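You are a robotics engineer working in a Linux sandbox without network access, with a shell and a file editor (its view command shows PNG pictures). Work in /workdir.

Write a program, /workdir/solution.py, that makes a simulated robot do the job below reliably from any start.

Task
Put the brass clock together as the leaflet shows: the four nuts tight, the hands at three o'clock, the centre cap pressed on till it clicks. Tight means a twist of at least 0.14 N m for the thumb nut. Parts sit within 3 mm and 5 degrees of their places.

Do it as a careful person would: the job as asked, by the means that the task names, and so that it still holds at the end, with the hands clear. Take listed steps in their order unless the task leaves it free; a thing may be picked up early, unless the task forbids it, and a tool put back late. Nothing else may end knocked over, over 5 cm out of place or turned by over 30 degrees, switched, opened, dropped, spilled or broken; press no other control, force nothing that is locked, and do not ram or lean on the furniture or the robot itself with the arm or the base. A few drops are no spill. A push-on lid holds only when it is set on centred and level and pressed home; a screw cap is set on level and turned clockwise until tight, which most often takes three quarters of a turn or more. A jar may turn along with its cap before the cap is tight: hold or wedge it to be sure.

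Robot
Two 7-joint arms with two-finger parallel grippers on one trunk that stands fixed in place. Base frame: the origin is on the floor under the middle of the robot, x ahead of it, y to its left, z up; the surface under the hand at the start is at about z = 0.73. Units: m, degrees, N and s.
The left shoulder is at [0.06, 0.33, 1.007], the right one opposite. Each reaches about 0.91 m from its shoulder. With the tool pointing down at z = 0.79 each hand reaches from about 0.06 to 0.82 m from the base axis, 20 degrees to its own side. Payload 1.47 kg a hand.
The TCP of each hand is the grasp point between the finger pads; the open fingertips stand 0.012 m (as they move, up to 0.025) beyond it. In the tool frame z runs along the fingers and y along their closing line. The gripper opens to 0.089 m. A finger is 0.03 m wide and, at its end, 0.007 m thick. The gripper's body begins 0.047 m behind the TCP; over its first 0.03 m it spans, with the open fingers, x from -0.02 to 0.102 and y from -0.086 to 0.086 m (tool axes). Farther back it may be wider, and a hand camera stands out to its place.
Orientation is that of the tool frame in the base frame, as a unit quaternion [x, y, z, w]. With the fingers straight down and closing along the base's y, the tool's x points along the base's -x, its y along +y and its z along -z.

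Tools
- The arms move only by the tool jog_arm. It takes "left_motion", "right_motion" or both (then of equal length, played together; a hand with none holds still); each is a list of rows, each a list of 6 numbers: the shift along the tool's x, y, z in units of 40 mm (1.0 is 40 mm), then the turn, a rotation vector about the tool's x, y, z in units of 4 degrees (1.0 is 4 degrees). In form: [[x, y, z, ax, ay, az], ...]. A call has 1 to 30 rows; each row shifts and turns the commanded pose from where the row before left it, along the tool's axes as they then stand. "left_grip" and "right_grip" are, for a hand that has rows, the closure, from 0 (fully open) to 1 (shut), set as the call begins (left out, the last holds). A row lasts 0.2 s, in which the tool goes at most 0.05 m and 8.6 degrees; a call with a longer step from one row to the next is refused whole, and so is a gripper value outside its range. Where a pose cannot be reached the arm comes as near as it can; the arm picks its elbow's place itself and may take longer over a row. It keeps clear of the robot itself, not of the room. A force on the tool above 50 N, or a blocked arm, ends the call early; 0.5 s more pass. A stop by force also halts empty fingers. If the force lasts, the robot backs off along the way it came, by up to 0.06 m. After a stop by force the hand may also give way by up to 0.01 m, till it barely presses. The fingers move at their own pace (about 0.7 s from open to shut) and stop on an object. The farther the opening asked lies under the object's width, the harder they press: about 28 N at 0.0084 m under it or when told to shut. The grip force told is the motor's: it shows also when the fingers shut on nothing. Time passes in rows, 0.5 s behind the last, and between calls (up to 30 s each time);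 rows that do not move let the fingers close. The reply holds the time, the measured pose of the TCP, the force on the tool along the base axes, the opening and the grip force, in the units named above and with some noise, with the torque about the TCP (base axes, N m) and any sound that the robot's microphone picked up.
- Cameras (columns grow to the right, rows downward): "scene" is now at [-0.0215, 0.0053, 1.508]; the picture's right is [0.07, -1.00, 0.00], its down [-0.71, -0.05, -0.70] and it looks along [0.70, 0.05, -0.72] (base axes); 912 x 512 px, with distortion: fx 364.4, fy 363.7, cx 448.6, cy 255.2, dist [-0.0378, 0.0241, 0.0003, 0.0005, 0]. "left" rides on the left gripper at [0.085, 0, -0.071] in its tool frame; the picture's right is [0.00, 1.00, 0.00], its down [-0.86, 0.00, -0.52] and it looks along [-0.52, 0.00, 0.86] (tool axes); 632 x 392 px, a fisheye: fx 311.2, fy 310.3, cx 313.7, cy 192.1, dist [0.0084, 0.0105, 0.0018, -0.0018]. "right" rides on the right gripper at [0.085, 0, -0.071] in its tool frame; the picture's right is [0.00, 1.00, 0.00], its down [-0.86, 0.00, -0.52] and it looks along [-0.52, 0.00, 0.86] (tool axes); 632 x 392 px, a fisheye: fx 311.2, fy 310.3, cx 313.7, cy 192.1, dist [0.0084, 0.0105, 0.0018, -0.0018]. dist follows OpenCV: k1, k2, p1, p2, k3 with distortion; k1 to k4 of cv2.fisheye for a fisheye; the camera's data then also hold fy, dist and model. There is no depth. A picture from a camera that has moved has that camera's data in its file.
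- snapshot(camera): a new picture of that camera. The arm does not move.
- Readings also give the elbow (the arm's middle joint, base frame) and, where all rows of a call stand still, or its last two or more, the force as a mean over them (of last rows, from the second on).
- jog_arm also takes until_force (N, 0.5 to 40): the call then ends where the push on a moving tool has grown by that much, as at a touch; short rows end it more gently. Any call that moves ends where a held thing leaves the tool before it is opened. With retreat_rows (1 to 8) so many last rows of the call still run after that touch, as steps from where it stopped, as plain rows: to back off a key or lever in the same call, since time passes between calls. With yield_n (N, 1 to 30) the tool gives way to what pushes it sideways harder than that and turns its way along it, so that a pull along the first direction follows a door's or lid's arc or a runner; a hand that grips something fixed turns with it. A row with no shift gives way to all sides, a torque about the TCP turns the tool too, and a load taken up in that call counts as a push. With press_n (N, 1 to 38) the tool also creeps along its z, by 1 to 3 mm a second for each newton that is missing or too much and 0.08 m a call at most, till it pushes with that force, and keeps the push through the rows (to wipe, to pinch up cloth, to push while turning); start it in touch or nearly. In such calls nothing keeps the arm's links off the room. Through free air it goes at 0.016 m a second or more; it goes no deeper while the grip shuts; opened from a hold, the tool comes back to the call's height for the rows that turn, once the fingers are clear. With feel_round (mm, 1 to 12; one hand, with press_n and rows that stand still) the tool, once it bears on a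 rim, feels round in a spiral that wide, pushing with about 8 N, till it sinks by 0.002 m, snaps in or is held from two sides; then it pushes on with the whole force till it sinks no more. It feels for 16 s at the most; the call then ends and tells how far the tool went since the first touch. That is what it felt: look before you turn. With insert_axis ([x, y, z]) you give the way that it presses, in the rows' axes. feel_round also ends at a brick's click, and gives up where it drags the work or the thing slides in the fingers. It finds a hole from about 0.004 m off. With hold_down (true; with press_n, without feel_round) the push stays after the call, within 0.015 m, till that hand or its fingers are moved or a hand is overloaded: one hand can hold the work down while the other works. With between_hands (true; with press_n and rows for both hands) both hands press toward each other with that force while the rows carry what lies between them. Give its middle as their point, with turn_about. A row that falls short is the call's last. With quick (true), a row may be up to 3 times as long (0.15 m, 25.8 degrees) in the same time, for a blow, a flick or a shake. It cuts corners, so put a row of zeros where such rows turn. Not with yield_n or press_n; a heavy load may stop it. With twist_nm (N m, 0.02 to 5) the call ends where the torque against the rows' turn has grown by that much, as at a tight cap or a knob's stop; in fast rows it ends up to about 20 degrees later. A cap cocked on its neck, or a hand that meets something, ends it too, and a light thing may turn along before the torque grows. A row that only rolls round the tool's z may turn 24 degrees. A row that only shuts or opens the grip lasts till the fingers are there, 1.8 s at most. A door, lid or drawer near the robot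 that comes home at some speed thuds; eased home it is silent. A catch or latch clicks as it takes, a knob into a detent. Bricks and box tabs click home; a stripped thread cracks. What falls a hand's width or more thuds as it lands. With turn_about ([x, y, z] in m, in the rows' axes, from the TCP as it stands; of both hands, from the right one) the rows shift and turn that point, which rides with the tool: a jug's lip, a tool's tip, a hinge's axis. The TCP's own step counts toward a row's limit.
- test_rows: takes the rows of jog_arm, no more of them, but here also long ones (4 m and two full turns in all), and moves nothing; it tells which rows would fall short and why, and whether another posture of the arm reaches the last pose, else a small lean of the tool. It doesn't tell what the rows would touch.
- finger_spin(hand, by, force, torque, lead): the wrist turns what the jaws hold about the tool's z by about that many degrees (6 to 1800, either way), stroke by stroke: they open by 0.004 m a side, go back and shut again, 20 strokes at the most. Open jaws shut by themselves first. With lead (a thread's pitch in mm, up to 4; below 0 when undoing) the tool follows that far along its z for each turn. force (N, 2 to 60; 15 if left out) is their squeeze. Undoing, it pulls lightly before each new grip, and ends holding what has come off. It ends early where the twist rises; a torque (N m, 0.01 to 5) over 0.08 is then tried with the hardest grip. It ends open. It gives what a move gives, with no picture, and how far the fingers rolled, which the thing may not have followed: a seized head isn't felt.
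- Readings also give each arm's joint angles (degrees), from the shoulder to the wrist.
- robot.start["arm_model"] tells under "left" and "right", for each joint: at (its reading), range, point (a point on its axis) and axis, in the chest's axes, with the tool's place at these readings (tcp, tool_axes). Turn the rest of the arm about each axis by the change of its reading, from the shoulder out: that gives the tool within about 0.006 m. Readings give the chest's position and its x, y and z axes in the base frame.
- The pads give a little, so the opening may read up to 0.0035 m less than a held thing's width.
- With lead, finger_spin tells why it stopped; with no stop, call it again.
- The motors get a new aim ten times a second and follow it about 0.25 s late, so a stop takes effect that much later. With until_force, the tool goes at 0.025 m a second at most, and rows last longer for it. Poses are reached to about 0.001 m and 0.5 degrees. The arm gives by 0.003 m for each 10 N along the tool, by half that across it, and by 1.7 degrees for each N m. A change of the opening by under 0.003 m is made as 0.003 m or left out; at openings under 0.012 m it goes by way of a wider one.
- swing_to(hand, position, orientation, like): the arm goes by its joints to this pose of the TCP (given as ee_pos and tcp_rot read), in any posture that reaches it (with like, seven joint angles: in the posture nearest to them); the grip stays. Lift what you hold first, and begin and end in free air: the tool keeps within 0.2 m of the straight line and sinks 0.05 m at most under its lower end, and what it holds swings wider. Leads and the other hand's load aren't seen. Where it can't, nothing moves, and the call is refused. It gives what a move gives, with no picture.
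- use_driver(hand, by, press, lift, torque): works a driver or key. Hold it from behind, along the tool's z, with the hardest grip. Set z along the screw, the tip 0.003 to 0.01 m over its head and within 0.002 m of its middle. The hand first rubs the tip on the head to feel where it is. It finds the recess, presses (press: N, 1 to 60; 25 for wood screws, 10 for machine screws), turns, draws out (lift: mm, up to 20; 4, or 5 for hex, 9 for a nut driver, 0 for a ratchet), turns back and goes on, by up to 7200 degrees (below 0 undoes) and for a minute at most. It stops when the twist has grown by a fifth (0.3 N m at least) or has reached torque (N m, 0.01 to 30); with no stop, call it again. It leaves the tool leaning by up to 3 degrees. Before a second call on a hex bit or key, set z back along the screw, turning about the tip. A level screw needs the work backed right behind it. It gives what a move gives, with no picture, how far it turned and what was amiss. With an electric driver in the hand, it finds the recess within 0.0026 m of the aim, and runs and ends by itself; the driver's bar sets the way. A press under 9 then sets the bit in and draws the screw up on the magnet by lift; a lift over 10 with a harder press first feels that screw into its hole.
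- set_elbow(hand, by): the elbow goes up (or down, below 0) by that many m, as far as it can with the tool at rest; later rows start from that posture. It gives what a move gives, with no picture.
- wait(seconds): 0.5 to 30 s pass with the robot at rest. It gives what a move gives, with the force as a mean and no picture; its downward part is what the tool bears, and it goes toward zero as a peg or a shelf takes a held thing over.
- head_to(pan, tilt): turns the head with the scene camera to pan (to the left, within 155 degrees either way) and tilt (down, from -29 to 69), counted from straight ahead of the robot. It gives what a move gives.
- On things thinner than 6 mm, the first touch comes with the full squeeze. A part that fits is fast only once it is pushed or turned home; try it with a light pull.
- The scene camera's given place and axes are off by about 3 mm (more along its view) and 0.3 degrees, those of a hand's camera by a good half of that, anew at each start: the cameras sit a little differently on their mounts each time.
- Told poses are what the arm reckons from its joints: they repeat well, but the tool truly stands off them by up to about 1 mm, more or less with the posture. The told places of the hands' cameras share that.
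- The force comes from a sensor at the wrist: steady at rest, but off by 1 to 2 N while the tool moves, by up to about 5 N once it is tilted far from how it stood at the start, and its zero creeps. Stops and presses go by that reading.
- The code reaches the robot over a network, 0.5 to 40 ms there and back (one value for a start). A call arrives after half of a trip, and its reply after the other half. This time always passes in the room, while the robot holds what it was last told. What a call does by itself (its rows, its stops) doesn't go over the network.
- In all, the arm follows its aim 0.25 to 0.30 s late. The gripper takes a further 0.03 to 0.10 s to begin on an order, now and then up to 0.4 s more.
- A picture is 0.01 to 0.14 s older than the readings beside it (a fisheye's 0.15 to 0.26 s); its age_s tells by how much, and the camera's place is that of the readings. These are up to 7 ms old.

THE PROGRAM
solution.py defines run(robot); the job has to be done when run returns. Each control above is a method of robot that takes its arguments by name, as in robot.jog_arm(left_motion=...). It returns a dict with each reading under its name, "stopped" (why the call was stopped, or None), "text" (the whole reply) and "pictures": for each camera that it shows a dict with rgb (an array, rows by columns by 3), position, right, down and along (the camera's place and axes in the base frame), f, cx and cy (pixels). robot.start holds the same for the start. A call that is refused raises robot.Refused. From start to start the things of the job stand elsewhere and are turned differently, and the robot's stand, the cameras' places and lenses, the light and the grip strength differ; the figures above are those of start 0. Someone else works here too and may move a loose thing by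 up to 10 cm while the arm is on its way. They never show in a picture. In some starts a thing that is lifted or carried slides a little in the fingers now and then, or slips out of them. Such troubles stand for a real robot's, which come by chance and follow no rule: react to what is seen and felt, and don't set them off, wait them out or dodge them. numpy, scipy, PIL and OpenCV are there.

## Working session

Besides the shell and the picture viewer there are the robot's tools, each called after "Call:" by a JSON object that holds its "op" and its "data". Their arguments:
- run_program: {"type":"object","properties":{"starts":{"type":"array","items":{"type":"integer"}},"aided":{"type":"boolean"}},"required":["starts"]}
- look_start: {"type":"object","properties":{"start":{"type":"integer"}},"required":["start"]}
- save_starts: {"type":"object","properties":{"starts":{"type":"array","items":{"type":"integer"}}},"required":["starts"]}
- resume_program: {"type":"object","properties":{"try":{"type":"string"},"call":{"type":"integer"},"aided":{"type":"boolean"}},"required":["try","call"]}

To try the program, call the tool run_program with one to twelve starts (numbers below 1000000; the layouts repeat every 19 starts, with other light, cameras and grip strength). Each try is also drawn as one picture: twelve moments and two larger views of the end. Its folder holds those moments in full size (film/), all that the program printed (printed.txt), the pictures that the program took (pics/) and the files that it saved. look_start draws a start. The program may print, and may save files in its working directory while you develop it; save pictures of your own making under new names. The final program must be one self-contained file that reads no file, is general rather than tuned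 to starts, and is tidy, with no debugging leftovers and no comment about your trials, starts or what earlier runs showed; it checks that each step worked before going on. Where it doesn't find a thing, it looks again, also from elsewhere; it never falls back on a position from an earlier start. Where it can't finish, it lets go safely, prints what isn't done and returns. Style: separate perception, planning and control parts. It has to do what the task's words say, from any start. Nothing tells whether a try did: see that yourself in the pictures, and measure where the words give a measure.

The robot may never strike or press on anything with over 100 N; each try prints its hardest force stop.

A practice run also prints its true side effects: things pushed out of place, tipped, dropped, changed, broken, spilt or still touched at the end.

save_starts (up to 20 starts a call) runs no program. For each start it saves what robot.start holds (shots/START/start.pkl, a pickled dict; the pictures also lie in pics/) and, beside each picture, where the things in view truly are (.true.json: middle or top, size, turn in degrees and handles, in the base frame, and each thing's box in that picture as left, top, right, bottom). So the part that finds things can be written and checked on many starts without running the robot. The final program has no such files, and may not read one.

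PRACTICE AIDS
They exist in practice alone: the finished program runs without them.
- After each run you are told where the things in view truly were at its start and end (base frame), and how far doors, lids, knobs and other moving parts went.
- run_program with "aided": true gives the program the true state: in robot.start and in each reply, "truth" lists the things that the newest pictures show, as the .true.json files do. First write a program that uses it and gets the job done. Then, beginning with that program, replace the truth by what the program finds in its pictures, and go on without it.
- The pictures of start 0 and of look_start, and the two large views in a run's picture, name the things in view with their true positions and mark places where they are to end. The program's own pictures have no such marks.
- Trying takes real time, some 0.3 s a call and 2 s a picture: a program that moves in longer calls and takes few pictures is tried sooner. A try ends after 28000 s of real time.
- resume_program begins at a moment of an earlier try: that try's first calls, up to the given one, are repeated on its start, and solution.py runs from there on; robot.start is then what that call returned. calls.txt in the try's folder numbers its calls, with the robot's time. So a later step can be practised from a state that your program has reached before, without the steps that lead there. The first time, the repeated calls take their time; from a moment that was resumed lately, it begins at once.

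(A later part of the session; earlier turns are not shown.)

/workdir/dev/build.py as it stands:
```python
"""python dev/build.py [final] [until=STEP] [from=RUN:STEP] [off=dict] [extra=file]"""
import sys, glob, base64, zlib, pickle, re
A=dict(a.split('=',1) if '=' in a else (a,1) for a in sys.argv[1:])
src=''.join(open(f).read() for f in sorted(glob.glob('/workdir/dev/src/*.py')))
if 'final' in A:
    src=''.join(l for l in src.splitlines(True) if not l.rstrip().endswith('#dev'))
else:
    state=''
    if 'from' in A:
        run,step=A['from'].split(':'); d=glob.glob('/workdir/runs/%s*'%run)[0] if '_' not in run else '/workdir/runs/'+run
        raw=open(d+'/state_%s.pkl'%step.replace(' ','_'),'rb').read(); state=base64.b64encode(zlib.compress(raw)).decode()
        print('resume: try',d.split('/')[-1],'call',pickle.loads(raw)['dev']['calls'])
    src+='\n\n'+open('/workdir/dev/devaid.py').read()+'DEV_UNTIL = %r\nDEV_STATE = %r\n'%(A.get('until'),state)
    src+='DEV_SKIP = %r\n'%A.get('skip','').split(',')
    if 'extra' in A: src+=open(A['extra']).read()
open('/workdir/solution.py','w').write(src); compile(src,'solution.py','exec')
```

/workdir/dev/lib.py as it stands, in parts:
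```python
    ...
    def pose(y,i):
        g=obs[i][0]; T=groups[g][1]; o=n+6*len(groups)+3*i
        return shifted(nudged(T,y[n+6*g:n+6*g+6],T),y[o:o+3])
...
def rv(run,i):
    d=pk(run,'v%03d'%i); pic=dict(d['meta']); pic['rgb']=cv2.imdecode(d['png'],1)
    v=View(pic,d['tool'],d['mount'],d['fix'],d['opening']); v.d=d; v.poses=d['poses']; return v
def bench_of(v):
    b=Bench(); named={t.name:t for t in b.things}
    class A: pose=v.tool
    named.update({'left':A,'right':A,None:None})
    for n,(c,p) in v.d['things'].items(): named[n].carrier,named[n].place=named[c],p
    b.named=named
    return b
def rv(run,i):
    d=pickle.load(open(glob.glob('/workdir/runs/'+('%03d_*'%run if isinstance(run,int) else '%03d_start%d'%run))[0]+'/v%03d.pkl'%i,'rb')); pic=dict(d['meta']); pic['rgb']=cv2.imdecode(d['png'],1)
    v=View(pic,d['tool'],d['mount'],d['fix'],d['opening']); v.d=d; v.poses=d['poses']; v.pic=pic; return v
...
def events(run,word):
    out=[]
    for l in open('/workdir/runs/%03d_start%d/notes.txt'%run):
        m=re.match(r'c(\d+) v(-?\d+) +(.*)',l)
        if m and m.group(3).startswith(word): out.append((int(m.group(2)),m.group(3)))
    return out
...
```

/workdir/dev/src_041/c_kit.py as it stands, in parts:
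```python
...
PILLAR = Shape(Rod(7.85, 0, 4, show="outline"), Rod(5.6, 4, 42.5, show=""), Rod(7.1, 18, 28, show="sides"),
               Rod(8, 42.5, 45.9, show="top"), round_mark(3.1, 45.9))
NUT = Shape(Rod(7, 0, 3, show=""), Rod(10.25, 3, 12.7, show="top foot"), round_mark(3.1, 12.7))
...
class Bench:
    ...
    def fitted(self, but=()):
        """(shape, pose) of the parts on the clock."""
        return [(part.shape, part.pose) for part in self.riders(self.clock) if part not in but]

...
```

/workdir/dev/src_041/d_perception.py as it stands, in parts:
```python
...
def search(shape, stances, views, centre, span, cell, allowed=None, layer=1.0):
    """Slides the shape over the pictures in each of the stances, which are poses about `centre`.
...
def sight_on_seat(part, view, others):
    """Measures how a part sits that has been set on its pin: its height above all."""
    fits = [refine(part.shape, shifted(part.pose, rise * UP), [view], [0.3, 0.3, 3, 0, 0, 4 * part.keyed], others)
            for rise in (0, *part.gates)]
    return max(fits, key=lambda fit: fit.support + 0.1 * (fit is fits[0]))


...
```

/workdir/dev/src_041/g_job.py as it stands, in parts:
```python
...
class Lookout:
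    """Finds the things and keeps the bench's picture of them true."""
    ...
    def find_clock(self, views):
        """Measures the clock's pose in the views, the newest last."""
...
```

Call:
{"op": "run_program", "data": {"starts": [305,306,307,308,309]}}

```text
start 305: the program ran to its end; ended at 3215 s after 2143 calls; force stops 0; side effects: none; picture: runs/041_start305/film.png
truly, at the start (base frame, m): clock back plate middle [0.791, 0.06, 0.783], turned -78.0 degrees; spring barrel middle [0.698, 0.415, 0.767], turned -82.0 degrees; escape wheel middle [0.618, 0.313, 0.767], turned -82.0 degrees; clock anchor middle [0.606, 0.399, 0.767], turned -82.0 degrees; large clock wheel middle [0.711, 0.321, 0.767], turned -82.0 degrees; medium clock wheel middle [0.722, 0.236, 0.767], turned -82.0 degrees; hour wheel middle [0.628, 0.234, 0.752], turned -82.0 degrees; clock pillar middle [0.663, -0.142, 0.767], turned -98.0 degrees; clock pillar middle [0.656, -0.187, 0.767], turned -98.0 degrees; clock pillar middle [0.649, -0.232, 0.767], turned -98.0 degrees; clock pillar middle [0.643, -0.276, 0.767], turned -98.0 degrees; hour hand middle [0.616, -0.322, 0.748], turned -98.0 degrees; minute hand middle [0.616, -0.363, 0.748], turned -98.0 degrees; clock front plate middle [0.827, -0.129, 0.752], turned -88.0 degrees; clock dial middle [0.815, -0.299, 0.739], turned -86.0 degrees; thumb nut middle [0.605, -0.134, 0.75], turned -98.0 degrees
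truly, at the end (base frame, m): clock back plate middle [0.607, 0.021, 0.783], turned -88.0 degrees; spring barrel middle [0.568, 0.037, 0.769], turned -118.0 degrees; escape wheel middle [0.628, 0.016, 0.758], turned -60.0 degrees; clock anchor middle [0.641, 0.042, 0.769], turned -108.0 degrees; large clock wheel middle [0.6, 0.02, 0.769], turned -95.0 degrees; medium clock wheel middle [0.613, -0.009, 0.769], turned -115.0 degrees; hour wheel middle [0.628, 0.234, 0.752], turned -82.0 degrees; clock pillar middle [0.66, 0.08, 0.769], turned -80.0 degrees; clock pillar middle [0.664, -0.036, 0.769], turned -76.0 degrees; clock pillar middle [0.536, 0.077, 0.769], turned -64.0 degrees; clock pillar middle [0.539, -0.039, 0.769], turned -77.0 degrees; hour hand middle [0.616, -0.322, 0.748], turned -98.0 degrees; minute hand middle [0.616, -0.363, 0.748], turned -98.0 degrees; clock front plate middle [0.827, -0.129, 0.752], turned -88.0 degrees; clock dial middle [0.815, -0.299, 0.739], turned -86.0 degrees; thumb nut middle [0.605, -0.134, 0.75], turned -98.0 degrees
Setback: what the left hand held has slipped out
Setback: the large wheel does not go on
Setback: the large wheel does not go on
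Setback: what the right hand held has slipped out
Setback: the anchor does not stay as it is set
Setback: the anchor does not stay as it is set
Setback: the anchor does not stay as it is set
Setback: the anchor does not stay as it is set
Setback: the anchor does not stay as it is set
Setback: the anchor does not stay as it is set
Setback: the anchor does not stay as it is set
Setback: the anchor does not stay as it is set
Setback: the anchor does not stay as it is set
Setback: the anchor does not stay as it is set
Setback: the anchor does not stay as it is set
Setback: the anchor does not stay as it is set
Setback: the anchor does not stay as it is set
Setback: the anchor does not stay as it is set
Not done: set the anchor straight; put on the front plate; screw on nut 1; screw on nut 2; screw on nut 3; screw on nut 4; put on the dial; put on the hour wheel; put on the hour hand; put on the minute hand; set the hands to three o'clock; press the cap on; check the hands and the cap

start 306: the program ran to its end; ended at 1540 s after 709 calls; force stops 0; side effects: none; picture: runs/041_start306/film.png
truly, at the start (base frame, m): clock back plate middle [0.782, 0.078, 0.783], turned -88.0 degrees; spring barrel middle [0.706, 0.427, 0.767], turned -88.0 degrees; escape wheel middle [0.616, 0.334, 0.767], turned -88.0 degrees; clock anchor middle [0.614, 0.421, 0.767], turned -88.0 degrees; large clock wheel middle [0.709, 0.332, 0.767], turned -88.0 degrees; medium clock wheel middle [0.712, 0.247, 0.767], turned -88.0 degrees; hour wheel middle [0.619, 0.254, 0.752], turned -88.0 degrees; clock pillar middle [0.622, -0.098, 0.767], turned -83.0 degrees; clock pillar middle [0.628, -0.143, 0.767], turned -83.0 degrees; clock pillar middle [0.633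, -0.188, 0.767], turned -83.0 degrees; clock pillar middle [0.639, -0.232, 0.767], turned -83.0 degrees; hour hand middle [0.626, -0.283, 0.748], turned -83.0 degrees; minute hand middle [0.638, -0.323, 0.748], turned -83.0 degrees; clock front plate middle [0.812, -0.139, 0.752], turned -82.0 degrees; clock dial middle [0.867, -0.323, 0.739], turned -136.0 degrees; thumb nut middle [0.564, -0.106, 0.75], turned -83.0 degrees
truly, at the end (base frame, m): clock back plate middle [0.616, 0.018, 0.783], turned -89.0 degrees; spring barrel middle [0.577, 0.035, 0.769], turned -120.0 degrees; escape wheel middle [0.642, 0.009, 0.769], turned -120.0 degrees; clock anchor middle [0.65, 0.038, 0.769], turned -106.0 degrees; large clock wheel middle [0.608, 0.018, 0.769], turned -120.0 degrees; medium clock wheel middle [0.621, -0.012, 0.769], turned -118.0 degrees; hour wheel middle [0.609, 0.018, 0.803], turned -29.0 degrees; clock pillar middle [0.669, 0.077, 0.769], turned -75.0 degrees; clock pillar middle [0.671, -0.039, 0.769], turned -78.0 degrees; clock pillar middle [0.545, 0.075, 0.769], turned -43.0 degrees; clock pillar middle [0.547, -0.041, 0.769], turned -60.0 degrees; hour hand middle [0.609, 0.003, 0.815], turned -180.0 degrees; minute hand middle [0.63, 0.018, 0.823], turned -90.0 degrees; clock front plate middle [0.616, 0.018, 0.796], turned -89.0 degrees; clock dial middle [0.609, 0.018, 0.8], turned -89.0 degrees; thumb nut middle [0.67, 0.077, 0.801], turned -93.0 degrees
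The clock is together.

start 307: the program ran to its end; ended at 1499 s after 694 calls; force stops 0; side effects: none; picture: runs/041_start307/film.png
truly, at the start (base frame, m): clock back plate middle [0.757, 0.064, 0.783], turned -99.0 degrees; spring barrel middle [0.711, 0.409, 0.767], turned -93.0 degrees; escape wheel middle [0.613, 0.324, 0.767], turned -93.0 degrees; clock anchor middle [0.618, 0.411, 0.767], turned -93.0 degrees; large clock wheel middle [0.706, 0.314, 0.767], turned -93.0 degrees; medium clock wheel middle [0.701, 0.229, 0.767], turned -93.0 degrees; hour wheel middle [0.609, 0.244, 0.752], turned -93.0 degrees; clock pillar middle [0.632, -0.123, 0.767], turned -93.0 degrees; clock pillar middle [0.63, -0.168, 0.767], turned -93.0 degrees; clock pillar middle [0.627, -0.213, 0.767], turned -93.0 degrees; clock pillar middle [0.624, -0.258, 0.767], turned -93.0 degrees; hour hand middle [0.602, -0.306, 0.748], turned -93.0 degrees; minute hand middle [0.606, -0.347, 0.748], turned -93.0 degrees; clock front plate middle [0.756, -0.14, 0.752], turned -91.0 degrees; clock dial middle [0.801, -0.342, 0.739], turned -109.0 degrees; thumb nut middle [0.574, -0.12, 0.75], turned -93.0 degrees
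truly, at the end (base frame, m): clock back plate middle [0.614, 0.019, 0.783], turned -90.0 degrees; spring barrel middle [0.576, 0.037, 0.769], turned -137.0 degrees; escape wheel middle [0.64, 0.01, 0.769], turned -120.0 degrees; clock anchor middle [0.649, 0.039, 0.769], turned -106.0 degrees; large clock wheel middle [0.607, 0.019, 0.769], turned -120.0 degrees; medium clock wheel middle [0.619, -0.011, 0.769], turned -135.0 degrees; hour wheel middle [0.606, 0.019, 0.803], turned -45.0 degrees; clock pillar middle [0.669, 0.078, 0.769], turned -83.0 degrees; clock pillar middle [0.668, -0.038, 0.769], turned -81.0 degrees; clock pillar middle [0.545, 0.077, 0.769], turned -64.0 degrees; clock pillar middle [0.545, -0.038, 0.769], turned -80.0 degrees; hour hand middle [0.607, 0.005, 0.815], turned -179.0 degrees; minute hand middle [0.628, 0.019, 0.823], turned -89.0 degrees; clock front plate middle [0.614, 0.02, 0.796], turned -90.0 degrees; clock dial middle [0.606, 0.02, 0.8], turned -90.0 degrees; thumb nut middle [0.669, 0.077, 0.801], turned -79.0 degrees
The clock is together.

start 308: the program ran to its end; ended at 1548 s after 698 calls; force stops 0; side effects: none; picture: runs/041_start308/film.png
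truly, at the start (base frame, m): clock back plate middle [0.802, 0.047, 0.783], turned -87.0 degrees; spring barrel middle [0.77, 0.388, 0.767], turned -119.0 degrees; escape wheel middle [0.646, 0.353, 0.767], turned -119.0 degrees; clock anchor middle [0.687, 0.43, 0.767], turned -119.0 degrees; large clock wheel middle [0.725, 0.305, 0.767], turned -119.0 degrees; medium clock wheel middle [0.684, 0.23, 0.767], turned -119.0 degrees; hour wheel middle [0.608, 0.283, 0.752], turned -119.0 degrees; clock pillar middle [0.667, -0.11, 0.767], turned -90.0 degrees; clock pillar middle [0.667, -0.155, 0.767], turned -90.0 degrees; clock pillar middle [0.668, -0.2, 0.767], turned -90.0 degrees; clock pillar middle [0.668, -0.245, 0.767], turned -90.0 degrees; hour hand middle [0.648, -0.294, 0.748], turned -90.0 degrees; minute hand middle [0.654, -0.335, 0.748], turned -90.0 degrees; clock front plate middle [0.809, -0.132, 0.752], turned -92.0 degrees; clock dial middle [0.846, -0.305, 0.739], turned -89.0 degrees; thumb nut middle [0.609, -0.11, 0.75], turned -90.0 degrees
truly, at the end (base frame, m): clock back plate middle [0.623, 0.002, 0.783], turned -85.0 degrees; spring barrel middle [0.583, 0.016, 0.769], turned -139.0 degrees; escape wheel middle [0.65, -0.005, 0.769], turned -139.0 degrees; clock anchor middle [0.656, 0.024, 0.769], turned -101.0 degrees; large clock wheel middle [0.615, 0.001, 0.769], turned -139.0 degrees; medium clock wheel middle [0.63, -0.028, 0.769], turned -150.0 degrees; hour wheel middle [0.615, 0.001, 0.803], turned -62.0 degrees; clock pillar middle [0.673, 0.064, 0.769], turned -79.0 degrees; clock pillar middle [0.682, -0.052, 0.769], turned -94.0 degrees; clock pillar middle [0.549, 0.054, 0.769], turned -78.0 degrees; clock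 pillar middle [0.559, -0.062, 0.769], turned -80.0 degrees; hour hand middle [0.617, -0.014, 0.815], turned -176.0 degrees; minute hand middle [0.637, 0.002, 0.823], turned -86.0 degrees; clock front plate middle [0.623, 0.001, 0.796], turned -85.0 degrees; clock dial middle [0.616, 0.001, 0.8], turned -85.0 degrees; thumb nut middle [0.673, 0.064, 0.801], turned -87.0 degrees
The clock is together.

start 309: the program ran to its end; ended at 1527 s after 697 calls; force stops 0; side effects: none; picture: runs/041_start309/film.png
truly, at the start (base frame, m): clock back plate middle [0.711, 0.042, 0.783], turned -81.0 degrees; spring barrel middle [0.708, 0.431, 0.767], turned -61.0 degrees; escape wheel middle [0.67, 0.307, 0.767], turned -61.0 degrees; clock anchor middle [0.628, 0.383, 0.767], turned -61.0 degrees; large clock wheel middle [0.754, 0.348, 0.767], turned -61.0 degrees; medium clock wheel middle [0.795, 0.273, 0.767], turned -61.0 degrees; hour wheel middle [0.709, 0.237, 0.752], turned -61.0 degrees; clock pillar middle [0.655, -0.126, 0.767], turned -96.0 degrees; clock pillar middle [0.651, -0.171, 0.767], turned -96.0 degrees; clock pillar middle [0.646, -0.216, 0.767], turned -96.0 degrees; clock pillar middle [0.641, -0.26, 0.767], turned -96.0 degrees; hour hand middle [0.616, -0.307, 0.748], turned -96.0 degrees; minute hand middle [0.619, -0.348, 0.748], turned -96.0 degrees; clock front plate middle [0.78, -0.134, 0.752], turned -90.0 degrees; clock dial middle [0.83, -0.307, 0.739], turned -102.0 degrees; thumb nut middle [0.598, -0.12, 0.75], turned -96.0 degrees
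truly, at the end (base frame, m): clock back plate middle [0.614, 0.019, 0.783], turned -88.0 degrees; spring barrel middle [0.575, 0.036, 0.769], turned -98.0 degrees; escape wheel middle [0.641, 0.011, 0.769], turned -94.0 degrees; clock anchor middle [0.648, 0.039, 0.769], turned -103.0 degrees; large clock wheel middle [0.607, 0.019, 0.769], turned -93.0 degrees; medium clock wheel middle [0.62, -0.01, 0.769], turned -4.0 degrees; hour wheel middle [0.606, 0.019, 0.803], turned -19.0 degrees; clock pillar middle [0.666, 0.079, 0.769], turned -81.0 degrees; clock pillar middle [0.671, -0.037, 0.769], turned -79.0 degrees; clock pillar middle [0.542, 0.074, 0.769], turned -66.0 degrees; clock pillar middle [0.546, -0.041, 0.769], turned -81.0 degrees; hour hand middle [0.607, 0.004, 0.815], turned -178.0 degrees; minute hand middle [0.628, 0.02, 0.823], turned -87.0 degrees; clock front plate middle [0.613, 0.019, 0.796], turned -88.0 degrees; clock dial middle [0.606, 0.019, 0.8], turned -88.0 degrees; thumb nut middle [0.666, 0.079, 0.801], turned -106.0 degrees
The clock is together.
```

```bash
cd /workdir; ls runs/041_start305; ls runs/041_start305/pics | wc -l; ls runs/041_start305/pics | head -70 | grep png | tr '\n' ' '; sed -n 75,150p runs/041_start305/calls.txt | cut -c1-170; cat /tmp/pg.py
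```

```text
calls.txt
film
film.png
pics
printed.txt
solution.py
600
000_left.png 000_right.png 000_scene.png 006_left.png 010_left.png 016_right.png 024_left.png 027_left.png 031_left.png 038_right.png 048_right.png 063_left.png 072_left.png 088_right.png 092_right.png 095_right.png 1001_right.png 1004_right.png 1017_right.png 101_left.png 1020_right.png 1032_right.png 1035_right.png 1047_right.png 1050_right.png 1062_right.png 1066_right.png 1078_right.png 1081_right.png 1093_right.png 1096_right.png 110_left.png 1110_right.png 1113_right.png 1126_right.png 75 129.2 s jog_arm
76 130.2 s wait
77 130.2 s snapshot
78 135.5 s jog_arm
79 136.3 s swing_to
80 138.0 s jog_arm
81 139.0 s wait
82 139.1 s snapshot
83 140.1 s jog_arm
84 142.7 s jog_arm
85 143.6 s jog_arm
86 144.6 s jog_arm
87 147.3 s jog_arm
88 148.3 s jog_arm
89 149.3 s wait
90 149.3 s snapshot
91 151.3 s jog_arm
92 155.8 s jog_arm
93 156.8 s wait
94 156.8 s snapshot
95 158.3 s jog_arm
96 159.5 s jog_arm
97 160.5 s wait
98 160.5 s snapshot
99 162.1 s jog_arm
100 163.0 s jog_arm
101 164.0 s jog_arm
102 168.9 s jog_arm
103 169.8 s jog_arm
104 171.4 s jog_arm
105 172.9 s jog_arm
106 173.9 s wait
107 173.9 s snapshot
108 177.2 s jog_arm
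109 178.2 s wait
110 178.2 s snapshot
111 179.2 s jog_arm
112 181.7 s jog_arm
113 182.7 s jog_arm
114 183.6 s jog_arm
115 185.6 s jog_arm
116 186.5 s jog_arm
117 187.6 s wait
118 187.6 s snapshot
119 189.4 s jog_arm
120 193.1 s jog_arm
121 194.1 s wait
122 195.1 s wait
123 196.1 s wait
124 196.1 s snapshot
125 200.4 s jog_arm
126 201.4 s wait
127 201.4 s snapshot
128 202.4 s jog_arm
129 205.0 s jog_arm
130 205.9 s jog_arm
131 206.9 s jog_arm
132 209.9 s jog_arm
133 211.2 s jog_arm
134 212.2 s wait
135 212.2 s snapshot
136 214.2 s jog_arm
137 219.1 s jog_arm
138 220.1 s wait
139 220.1 s snapshot
140 221.6 s jog_arm
141 223.4 s jog_arm
142 224.4 s wait
143 224.4 s snapshot
144 225.9 s jog_arm
145 226.9 s jog_arm
146 227.9 s jog_arm
147 232.7 s jog_arm
148 233.7 s jog_arm
149 235.2 s jog_arm
150 236.8 s jog_arm
import sys,glob,cv2,numpy as np,os
run=sys.argv[1]; a,b=int(sys.argv[2]),int(sys.argv[3]); n=int(sys.argv[4]); sc=float(sys.argv[5]); step=int(sys.argv[6]) if len(sys.argv)>6 else 1
fs=sorted(glob.glob('/workdir/runs/%s/pics/*.png'%run)+glob.glob('/workdir/runs/%s/pics/*.jpg'%run),key=lambda f:int(os.path.basename(f).split('_')[0]))[a:b or None:step]
ims=[]
for f in fs:
    im=cv2.imread(f); im=(255*(im/255.)**0.75).astype(np.uint8); im=cv2.resize(im,(int(632*sc),int(392*sc)),interpolation=cv2.INTER_AREA)
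    cv2.putText(im,os.path.basename(f)[:-4],(3,14),0,0.45,(255,255,255),1,cv2.LINE_AA); ims.append(im)
h,w=ims[0].shape[:2]; W=np.zeros((h*((len(ims)+n-1)//n),w*n,3),np.uint8)
for i,im in enumerate(ims): W[i//n*h:i//n*h+h,i%n*w:i%n*w+w]=im
cv2.imwrite('/tmp/a.png',W); print(len(fs))
```

```bash
cd /workdir; python /tmp/pg.py runs/../041_start305 0 1 1 1 2>/dev/null; python /tmp/pg.py 041_start305 19 31 3 0.8; ls runs/041_start305/pics | grep -c json
```

```text
12
300
```

View /tmp/a.png

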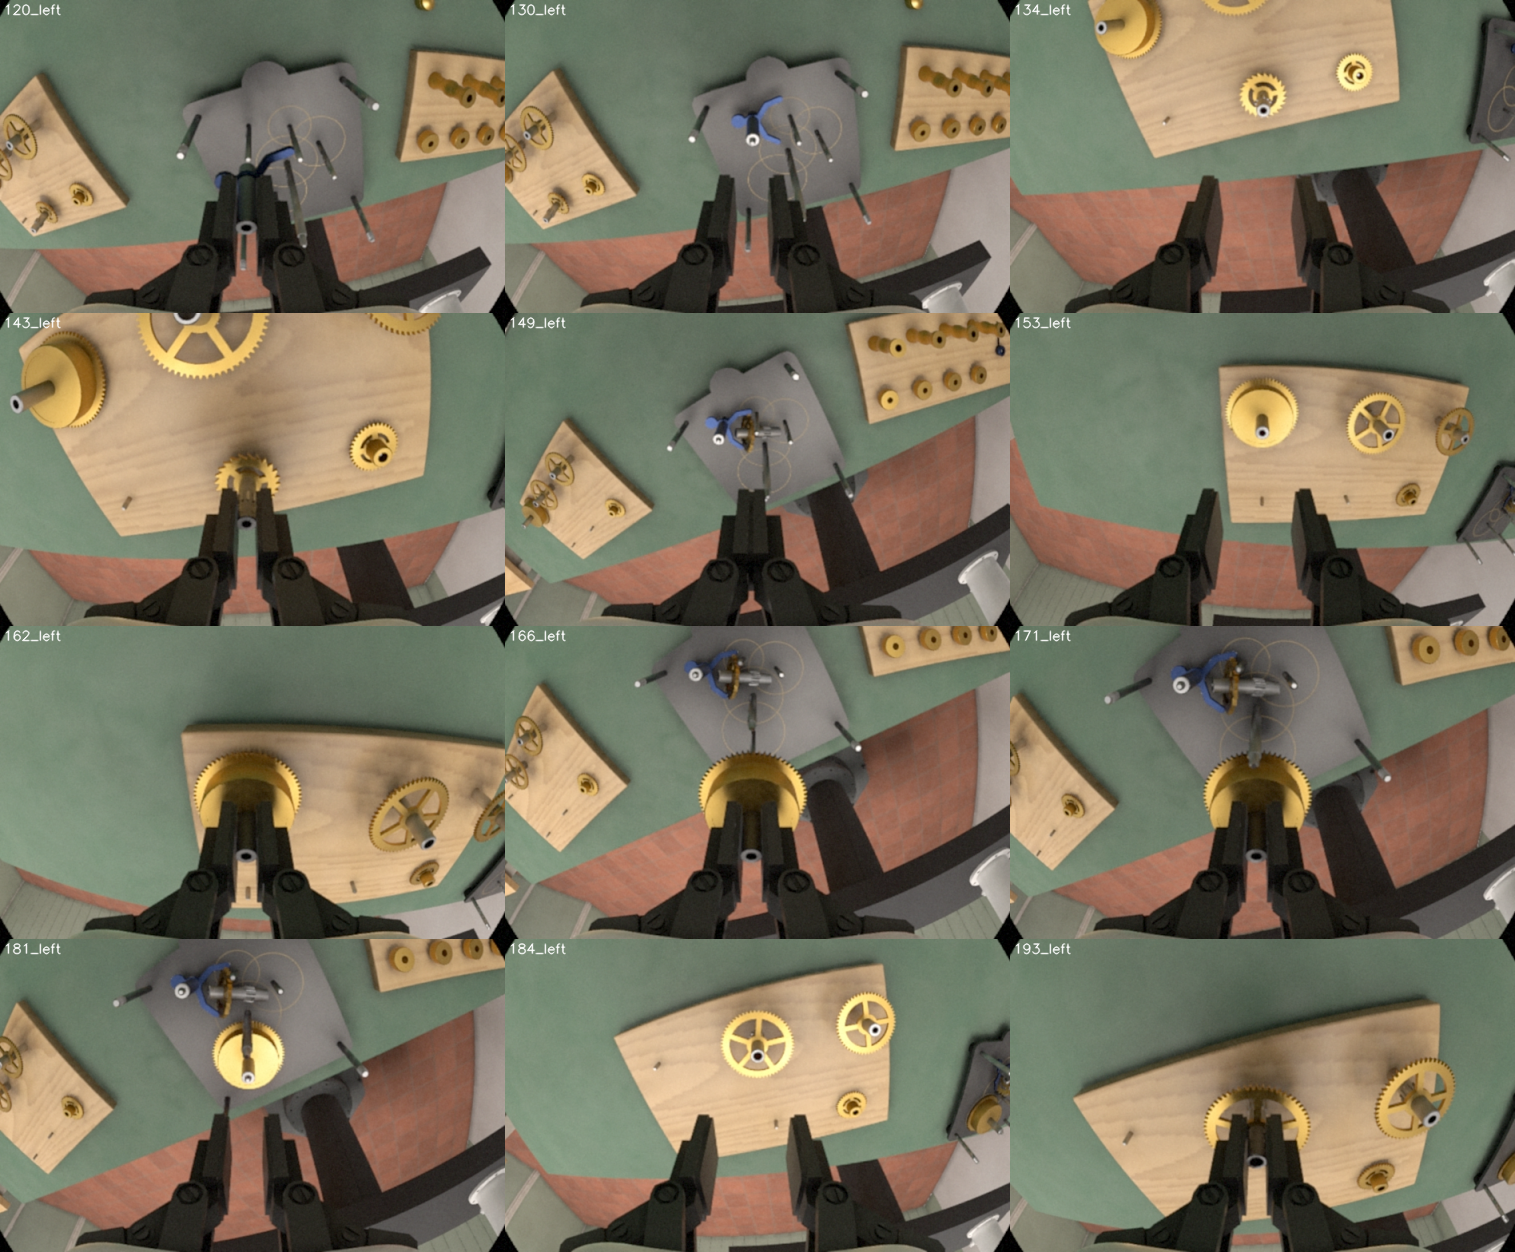

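```bash
cd /workdir; python - <<'E'
import glob,re,collections,numpy as np
d=collections.defaultdict(list)
for f in sorted(glob.glob('runs/0[23]*/notes.txt')+glob.glob('runs/04*/notes.txt')):
    if int(f.split('/')[1][:3])<25: continue
    L=open(f).read().split('\n'); cur=[]
    for l in L:
        m=re.search(r'seated ([\d.]+) (\d+) \(([-\d.]+) ([-\d.]+) ([-\d.]+)',l)
        if m: cur.append((float(m[1]),int(m[2]),float(m[5]),f.split('/')[1]))
        m=re.search(r'== done (.*) t=',l)
        if m:
            if cur: d[re.sub(r' \d','',m[1])].append(cur[-1]+(len(cur),))
            cur=[]
for k,v in d.items():
    s=np.array([x[0] for x in v]); z=np.array([x[2] for x in v])
    print('%-28s n=%d'%(k,len(v)),'sup pct',np.percentile(s,[0,5,25,50,100]).round(2),'z',z.min(),z.max(),'count',min(x[1] for x in v), [(x[0],x[3],x[4]) for x in sorted(v)[:3]])
E
cat dev/lib.py
```

```text
put on the anchor            n=16 sup pct [0.71 0.72 0.74 0.76 0.85] z -0.55 0.83 count 171 [(0.71, '028_start103', 1), (0.72, '028_start105', 1), (0.72, '028_start102', 1)]
put on the pillar            n=65 sup pct [0.8  0.86 0.91 0.92 0.99] z -1.49 1.57 count 73 [(0.8, '028_start101', 1), (0.84, '028_start105', 1), (0.86, '028_start107', 1)]
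put on the escape wheel      n=16 sup pct [0.68 0.69 0.73 0.74 0.82] z -0.56 1.38 count 98 [(0.68, '032_start207', 1), (0.69, '032_start208', 1), (0.7, '028_start104', 1)]
put on the barrel            n=16 sup pct [0.81 0.82 0.85 0.86 0.93] z 0.31 1.68 count 181 [(0.81, '028_start101', 1), (0.83, '028_start103', 1), (0.83, '028_start105', 1)]
put on the large wheel       n=16 sup pct [0.72 0.73 0.74 0.77 0.81] z 0.17 1.53 count 152 [(0.72, '028_start101', 1), (0.73, '028_start111', 1), (0.73, '028_start108', 1)]
put on the medium wheel      n=16 sup pct [0.8  0.81 0.82 0.83 0.88] z 0.06 1.79 count 100 [(0.8, '028_start101', 1), (0.81, '025_start31', 1), (0.81, '028_start102', 1)]
put on the front plate       n=18 sup pct [0.79 0.82 0.85 0.87 0.89] z -0.14 2.95 count 395 [(0.79, '032_start208', 1), (0.82, '028_start109', 1), (0.84, '028_start111', 1)]
screw on nut                 n=66 sup pct [0.74 0.86 0.92 0.95 1.  ] z -1.1 2.98 count 73 [(0.74, '028_start105', 1), (0.78, '028_start109', 1), (0.82, '028_start109', 1)]
put on the dial              n=15 sup pct [0.86 0.86 0.87 0.9  0.93] z -0.43 2.09 count 299 [(0.86, '028_start109', 1), (0.86, '028_start104', 1), (0.86, '028_start106', 1)]
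put on the hour wheel        n=15 sup pct [0.67 0.73 0.78 0.81 0.87] z -2.13 1.54 count 104 [(0.67, '028_start109', 1), (0.75, '028_start103', 1), (0.77, '028_start102', 1)]
put on the hour hand         n=15 sup pct [0.7  0.71 0.73 0.75 0.83] z -1.68 0.57 count 83 [(0.7, '032_start208', 1), (0.72, '028_start102', 1), (0.73, '028_start103', 1)]
put on the minute hand       n=16 sup pct [0.52 0.54 0.64 0.68 0.78] z -1.18 1.26 count 109 [(0.52, '028_start100', 1), (0.54, '034_start205', 1), (0.57, '028_start106', 1)]
press the cap on             n=15 sup pct [0.38 0.44 0.51 0.55 0.67] z 0.04 2.83 count 49 [(0.38, '028_start109', 1), (0.46, '032_start208', 1), (0.48, '028_start111', 1)]
"""dev helper: loads the source modules into one namespace, plus drawing aids"""
import glob, pickle, json, sys
import numpy as np, cv2
np.set_printoptions(suppress=True,linewidth=200,precision=2,threshold=200)
for _f in sorted(glob.glob('/workdir/dev/src/*.py')):
    exec(compile(open(_f).read(),_f,'exec'),globals())
def pk(run,name): return pickle.load(open(glob.glob('/workdir/runs/%03d_*'%run)[0]+'/'+name+'.pkl','rb'))
def save(name,im): cv2.imwrite(name,im[:,:,::-1])
def gam(im,g=0.6): return (255*(im/255.)**g).astype(np.uint8)
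def grid(ims,n):
    h=max(i.shape[0] for i in ims); w=max(i.shape[1] for i in ims)
    W=np.zeros((h*((len(ims)+n-1)//n),w*n,3),np.uint8)
    for i,im in enumerate(ims):
        if im.ndim==2: im=np.dstack([im]*3)
        W[(i//n)*h:(i//n)*h+im.shape[0],(i%n)*w:(i%n)*w+im.shape[1]]=im
    return W
def zoom(v,P,half=50,k=4,pts=(),g=0.75,label=None):
    """crop of view v around world point P with overlays [(uv,colour)]"""
    u=np.round(v.project(np.array(P,float))).astype(int)
    im=cv2.copyMakeBorder(v.rgb,400,400,400,400,cv2.BORDER_CONSTANT)[u[1]+400-half:u[1]+400+half,u[0]+400-half:u[0]+400+half]
    im=gam(cv2.resize(im,None,fx=k,fy=k,interpolation=cv2.INTER_CUBIC),g)
    for uv,col in pts:
        for q in (uv-u+half+0.5)*k-0.5: cv2.circle(im,(int(q[0]*16),int(q[1]*16)),16,col,-1,cv2.LINE_AA,4)
    if label: cv2.putText(im,label,(3,14),0,0.45,(255,255,255),1,cv2.LINE_AA)
    return im
def overlay(v,shape,T,half=50,k=4,others=(),P=None,label=None):
    e=visible_edges(v,shape,T,others); m=match_edges(v,e,1.5); good=m.found&(np.abs(m.offset)<0.8); uv=v.project(e.points)
    return zoom(v,apply(T,shape.cloud.mean(0)) if P is None else P,half,k,[(uv[good],(0,255,0)),(uv[~good],(255,0,0))],label=label)
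def top(v,T,z,half,res=0.15):
    a=np.arange(half,-half,-res); A,B=np.meshgrid(a,a,indexing='ij')
    uv=v.project(apply(T,np.stack([A,B,np.full_like(A,z)],-1))).astype(np.float32)
    return cv2.remap(v.rgb,uv[...,0],uv[...,1],cv2.INTER_CUBIC)
CAL9=frame(turn(np.degrees([0.00118664,0.00325112,-0.00099745])),[-0.509,-0.410,0.312])
def v3(name,fix=None):
    d=pk(3,name); c=d['pic']; s=d['read']
    h=min(('left','right'),key=lambda h:np.linalg.norm(np.array(c['position'])-s[h+'_ee_pos']))
    return mkview(c,(CAL9 if h=='left' else np.eye(4)) if fix is None else fix)
def mkview(c,fix=np.eye(4)): return View(c,told_pose(c)@inverse(MOUNT0),MOUNT0,fix,89.)
MOUNT0=frame(turn([0,-31.15,0])@np.array([[0,-1.,0],[1,0,0],[0,0,1]]),[85,0,-70.5])
def pstr(T): return '(%.2f %.2f %.2f yaw %.2f tilt %.2f)'%(*T[:3,3],yaw_of(T),tilt_of(T))
def tune(make,p0,groups,sig=0.35,free=(3,3,0.3,0,0,0),psig=1.5,reaches=(3,2,1.5,1.5)):
    """fits shape parameters; groups=[(views,pose,others)], each view may shift by sig mm"""
    from scipy.spatial import cKDTree
    names=list(p0); x=np.array([p0[k] for k in names],float); x0=x.copy()
    obs=[(g,v,(G[2] if len(G)>2 else ())) for g,G in enumerate(groups) for v in G[0]]
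    n=len(x); N=n+6*len(groups)+3*len(obs); y=np.zeros(N); y[:n]=x
    S=np.r_[np.full(n,psig),np.tile(np.maximum(free,1e-3),len(groups)),np.full(3*len(obs),max(sig,1e-3))]
    def pose(y,i):
        g=obs[i][0]; T=groups[g][1]; o=n+6*len(groups)+3*i
        return shifted(nudged(T,y[n+6*g:n+6*g+6],T),y[o:o+3])
    for reach in reaches:
        sh=make(**dict(zip(names,y[:n]))); alts=[make(**dict(zip(names,y[:n]+0.15*e))) for e in np.eye(n)]
        H=np.diag(1/S**2); b=-(y-np.r_[x0,np.zeros(N-n)])/S**2; sup=[]
        for i,(g,v,oth) in enumerate(obs):
            T=pose(y,i); e=visible_edges(v,sh,T,oth); m=match_edges(v,e,reach); w=edge_weights(m,reach)/0.7**2; J=np.zeros((len(w),N)); own=apply(inverse(T),e.points)
            if not len(w): continue
            for k,a in enumerate(alts):
                ea=a.edges(apply(inverse(T),v.eye)); d,j=cKDTree(ea.points).query(own); dv=ea.points[j]-own; dv-=ea.along[j]*np.sum(dv*ea.along[j],1)[:,None]
                J[:,k]=np.where(norm(dv)<0.4,np.sum((v.project(apply(T,own+dv))-m.pixels)*m.normal,1)/0.15,0)
            for k in list(range(n+6*g,n+6*g+6))+list(range(n+6*len(groups)+3*i,n+6*len(groups)+3*i+3)):
                y2=y.copy(); y2[k]+=0.01; J[:,k]=np.sum((v.project(apply(pose(y2,i),own))-m.pixels)*m.normal,1)/0.01
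            H+=J.T@(w[:,None]*J); b+=J.T@(w*m.offset); sup.append(np.mean(m.found&(abs(m.offset)<0.9)))
        y=y+np.linalg.solve(H,b)
    sd=np.sqrt(np.diag(np.linalg.inv(H)))
    print(' '.join('%s=%.2f(%.2f)'%(k,a,s) for k,a,s in zip(names,y,sd)),'| support %.2f'%np.mean(sup))
    return dict(zip(names,y[:n])),make(**dict(zip(names,y[:n]))),[pose(y,i) for i in range(len(obs))]
def note(*a): pass
def rv(run,i):
    d=pk(run,'v%03d'%i); pic=dict(d['meta']); pic['rgb']=cv2.imdecode(d['png'],1)
    v=View(pic,d['tool'],d['mount'],d['fix'],d['opening']); v.d=d; v.poses=d['poses']; return v
def bench_of(v):
    b=Bench(); named={t.name:t for t in b.things}
    class A: pose=v.tool
    named.update({'left':A,'right':A,None:None})
    for n,(c,p) in v.d['things'].items(): named[n].carrier,named[n].place=named[c],p
    b.named=named
    return b
def rv(run,i):
    d=pickle.load(open(glob.glob('/workdir/runs/'+('%03d_*'%run if isinstance(run,int) else '%03d_start%d'%run))[0]+'/v%03d.pkl'%i,'rb')); pic=dict(d['meta']); pic['rgb']=cv2.imdecode(d['png'],1)
    v=View(pic,d['tool'],d['mount'],d['fix'],d['opening']); v.d=d; v.poses=d['poses']; v.pic=pic; return v
def nviews(run): return len(glob.glob('/workdir/runs/%03d_start%d/v*.pkl'%run))
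def raw(run,i): return pickle.load(open('/workdir/runs/%03d_start%d/v%03d.pkl'%(*run,i),'rb'))
def lab(im,t):
    im=im.copy(); cv2.putText(im,t,(3,14),0,0.45,(255,255,255),1,cv2.LINE_AA); return im
def tr(v,word): return [(t['name'],[round(1000*c) for c in t['centre']],t['yaw'],t['tilt']) for t in (v.d if hasattr(v,'d') else v)['truth'] or [] if word in t['name']]
import re
def events(run,word):
    out=[]
    for l in open('/workdir/runs/%03d_start%d/notes.txt'%run):
        m=re.match(r'c(\d+) v(-?\d+) +(.*)',l)
        if m and m.group(3).startswith(word): out.append((int(m.group(2)),m.group(3)))
    return out
CAL=pickle.load(open('/workdir/dev/cal19.pkl','rb'))
def rvc(run,i):
    v=rv(run,i)
    if run[0]==19: v.fix=CAL[run[1],v.d['side']]
    return v
```

```bash
cd /workdir; python dev/build.py until=escape_wheel; cat dev/devaid.py | head -42
```

```text
# ---- development aids (not in the final program) ----
import pickle, base64, time as _time
np.set_printoptions(suppress=True, linewidth=200, precision=2)
DEV = {"calls": 0, "done": [], "views": 0, "t": 0.0}
class DevStop(Exception): pass
class DevRobot:
    def __init__(self, robot):
        self._r = robot; self.start = robot.start; self.Refused = robot.Refused
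        if DEV_STATE:
            fake = dict(position=[0, 0, 0], right=[1, 0, 0], down=[0, 1, 0], along=[0, 0, 1])
            self.start = dict(robot.wait(seconds=0.5), pictures={"left": fake, "right": fake})
    def __getattr__(self, name):
        def call(**kw):
            DEV["calls"] += 1
            r = getattr(self._r, name)(**kw)
            DEV["t"] = r.get("time_s", DEV["t"])
            if r.get("truth"): DEV["truth"] = r["truth"]
            log = open("log.txt", "a"); log.write("%d %s %s\n   %s\n" % (DEV["calls"], name, {k: (len(v) if k.endswith("motion") else v) for k, v in kw.items()}, _brief(r["text"]))); log.close()
            for word in ("heard",):
                if word in r["text"]: note("  SOUND", [l for l in r["text"].split("\n") if word in l][0][:120])
            return r
        return call
def _brief(text):
    return " | ".join(l for l in text.split("\n") if not any(w in l for w in ("elbow:", "chest", "head pan", "truth", "allow a turn")))[:1500]
def _fmt(a):
    if isinstance(a, Fit): return "%s s%.2f n%d" % (_fmt(a.pose), a.support, a.count)
    if isinstance(a, np.ndarray) and a.shape == (4, 4): return "(%.2f %.2f %.2f yaw %.2f%s)" % (*a[:3, 3], yaw_of(a), " tilt %.1f" % tilt_of(a) if tilt_of(a) > 0.05 else "")
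    if isinstance(a, np.ndarray): return "[" + " ".join("%.2f" % x for x in a.ravel()) + "]"
    if isinstance(a, float): return "%.2f" % a
    return str(a)
def note(*a):
    with open("notes.txt", "a") as f: f.write("c%d v%d " % (DEV["calls"], DEV["views"] - 1) + " ".join(_fmt(x) for x in a) + "\n")
def _things(maker):
    return {t.name: (getattr(t.carrier, "name", None) or getattr(t.carrier, "side", None), t.place) for t in maker.bench.things}
def dev_view(arm, picture, view):
    meta = {k: v for k, v in picture.items() if k != "rgb"}
    maker = DEV["maker"]
    pickle.dump({"meta": meta, "call": DEV["calls"], "side": arm.side, "tool": view.tool, "mount": arm.mount, "fix": view.fix, "opening": view.opening,
                 "things": _things(maker), "poses": {t.name: t.pose for t in maker.bench.things}, "truth": DEV.get("truth"), "png": cv2.imencode(".png", picture["rgb"])[1]}, open("v%03d.pkl" % DEV["views"], "wb"))
    DEV["views"] += 1
def _key(name): return re.sub(r"^(put on the|screw on) ", "", name).replace(" ", "_")
def dev_steps(maker, steps):
```

```bash
cd /workdir; nproc; ls runs/028_start100/ | head -30 | tr '\n' ' '; cat > /tmp/fp.py <<'E'
exec(open('/workdir/dev/lib.py').read())
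from multiprocessing import Pool
import collections
def job(run):
    out=[]
    ev=[i for i,_ in events(run,'seated')]
    for i in ev:
        v=rv(run,i); b=bench_of(v)
        todo=[p for p in b.parts if p.carrier is not b.clock]
        todo=todo[:1]+[p for p in todo[1:3] if p.shape in (PILLAR,NUT) and p.shape is todo[0].shape]
        lo=Lookout.__new__(Lookout); lo.bench=b
        try: lo.find_clock([v])
        except Exception as e: continue
        for p in todo:
            oth=b.fitted(); q=replace(p,carrier=b.clock,place=p.seat)
            f=sight_on_seat(q,v,oth)
            out.append((re.sub(r' \d','',p.name),f.support,f.pose[2,3]-q.pose[2,3],f.count))
    return out
runs=[(28,s) for s in range(100,112)]+[(32,205),(32,207),(32,208)]
d=collections.defaultdict(list)
for o in Pool(4).map(job,runs):
    for n,*r in o: d[n].append(r)
for n,r in d.items():
    r=np.array(r); print('%-14s'%n,len(r),np.sort(r[:,0])[::-1][:8].round(2),'med %.2f'%np.median(r[:,0]))
E
time OMP_NUM_THREADS=1 python /tmp/fp.py
```

```text
2
calls.txt film.png log.txt notes.txt printed.txt solution.py state_anchor.pkl state_barrel.pkl state_bring_the_back_plate_near.pkl state_calibrate_the_left_camera.pkl state_calibrate_the_right_camera.pkl state_check_the_hands.pkl state_dial.pkl state_escape_wheel.pkl state_find_the_parts.pkl state_front_plate.pkl state_get_the_arms_ready.pkl state_hour_hand.pkl state_hour_wheel.pkl state_large_wheel.pkl state_medium_wheel.pkl state_minute_hand.pkl state_nut_1.pkl state_nut_2.pkl state_nut_3.pkl state_nut_4.pkl state_pillar_1.pkl state_pillar_2.pkl state_pillar_3.pkl state_pillar_4.pkl escape wheel   15 [0.4  0.4  0.34 0.33 0.33 0.33 0.31 0.31] med 0.31
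barrel         15 [0.53 0.52 0.5  0.45 0.43 0.42 0.42 0.42] med 0.42
large wheel    15 [0.41 0.35 0.33 0.32 0.31 0.31 0.31 0.31] med 0.31
medium wheel   15 [0.38 0.33 0.33 0.31 0.31 0.28 0.27 0.26] med 0.26
pillar         135 [0.49 0.49 0.47 0.46 0.45 0.45 0.43 0.42] med 0.21
front plate    15 [0.31 0.27 0.26 0.25 0.25 0.25 0.25 0.25] med 0.25
nut            135 [0.87 0.8  0.78 0.75 0.69 0.69 0.67 0.67] med 0.22
dial           15 [0.18 0.17 0.17 0.17 0.16 0.16 0.15 0.15] med 0.15
hour wheel     15 [0.46 0.37 0.37 0.34 0.33 0.3  0.3  0.29] med 0.29
hour hand      15 [0.57 0.54 0.48 0.48 0.47 0.47 0.47 0.46] med 0.46
minute hand    15 [0.42 0.41 0.37 0.35 0.35 0.33 0.33 0.31] med 0.31
cap            15 [0.52 0.52 0.5  0.5  0.5  0.48 0.48 0.48] med 0.48
real	2m0.226s
user	3m55.139s
sys	0m0.447s
```

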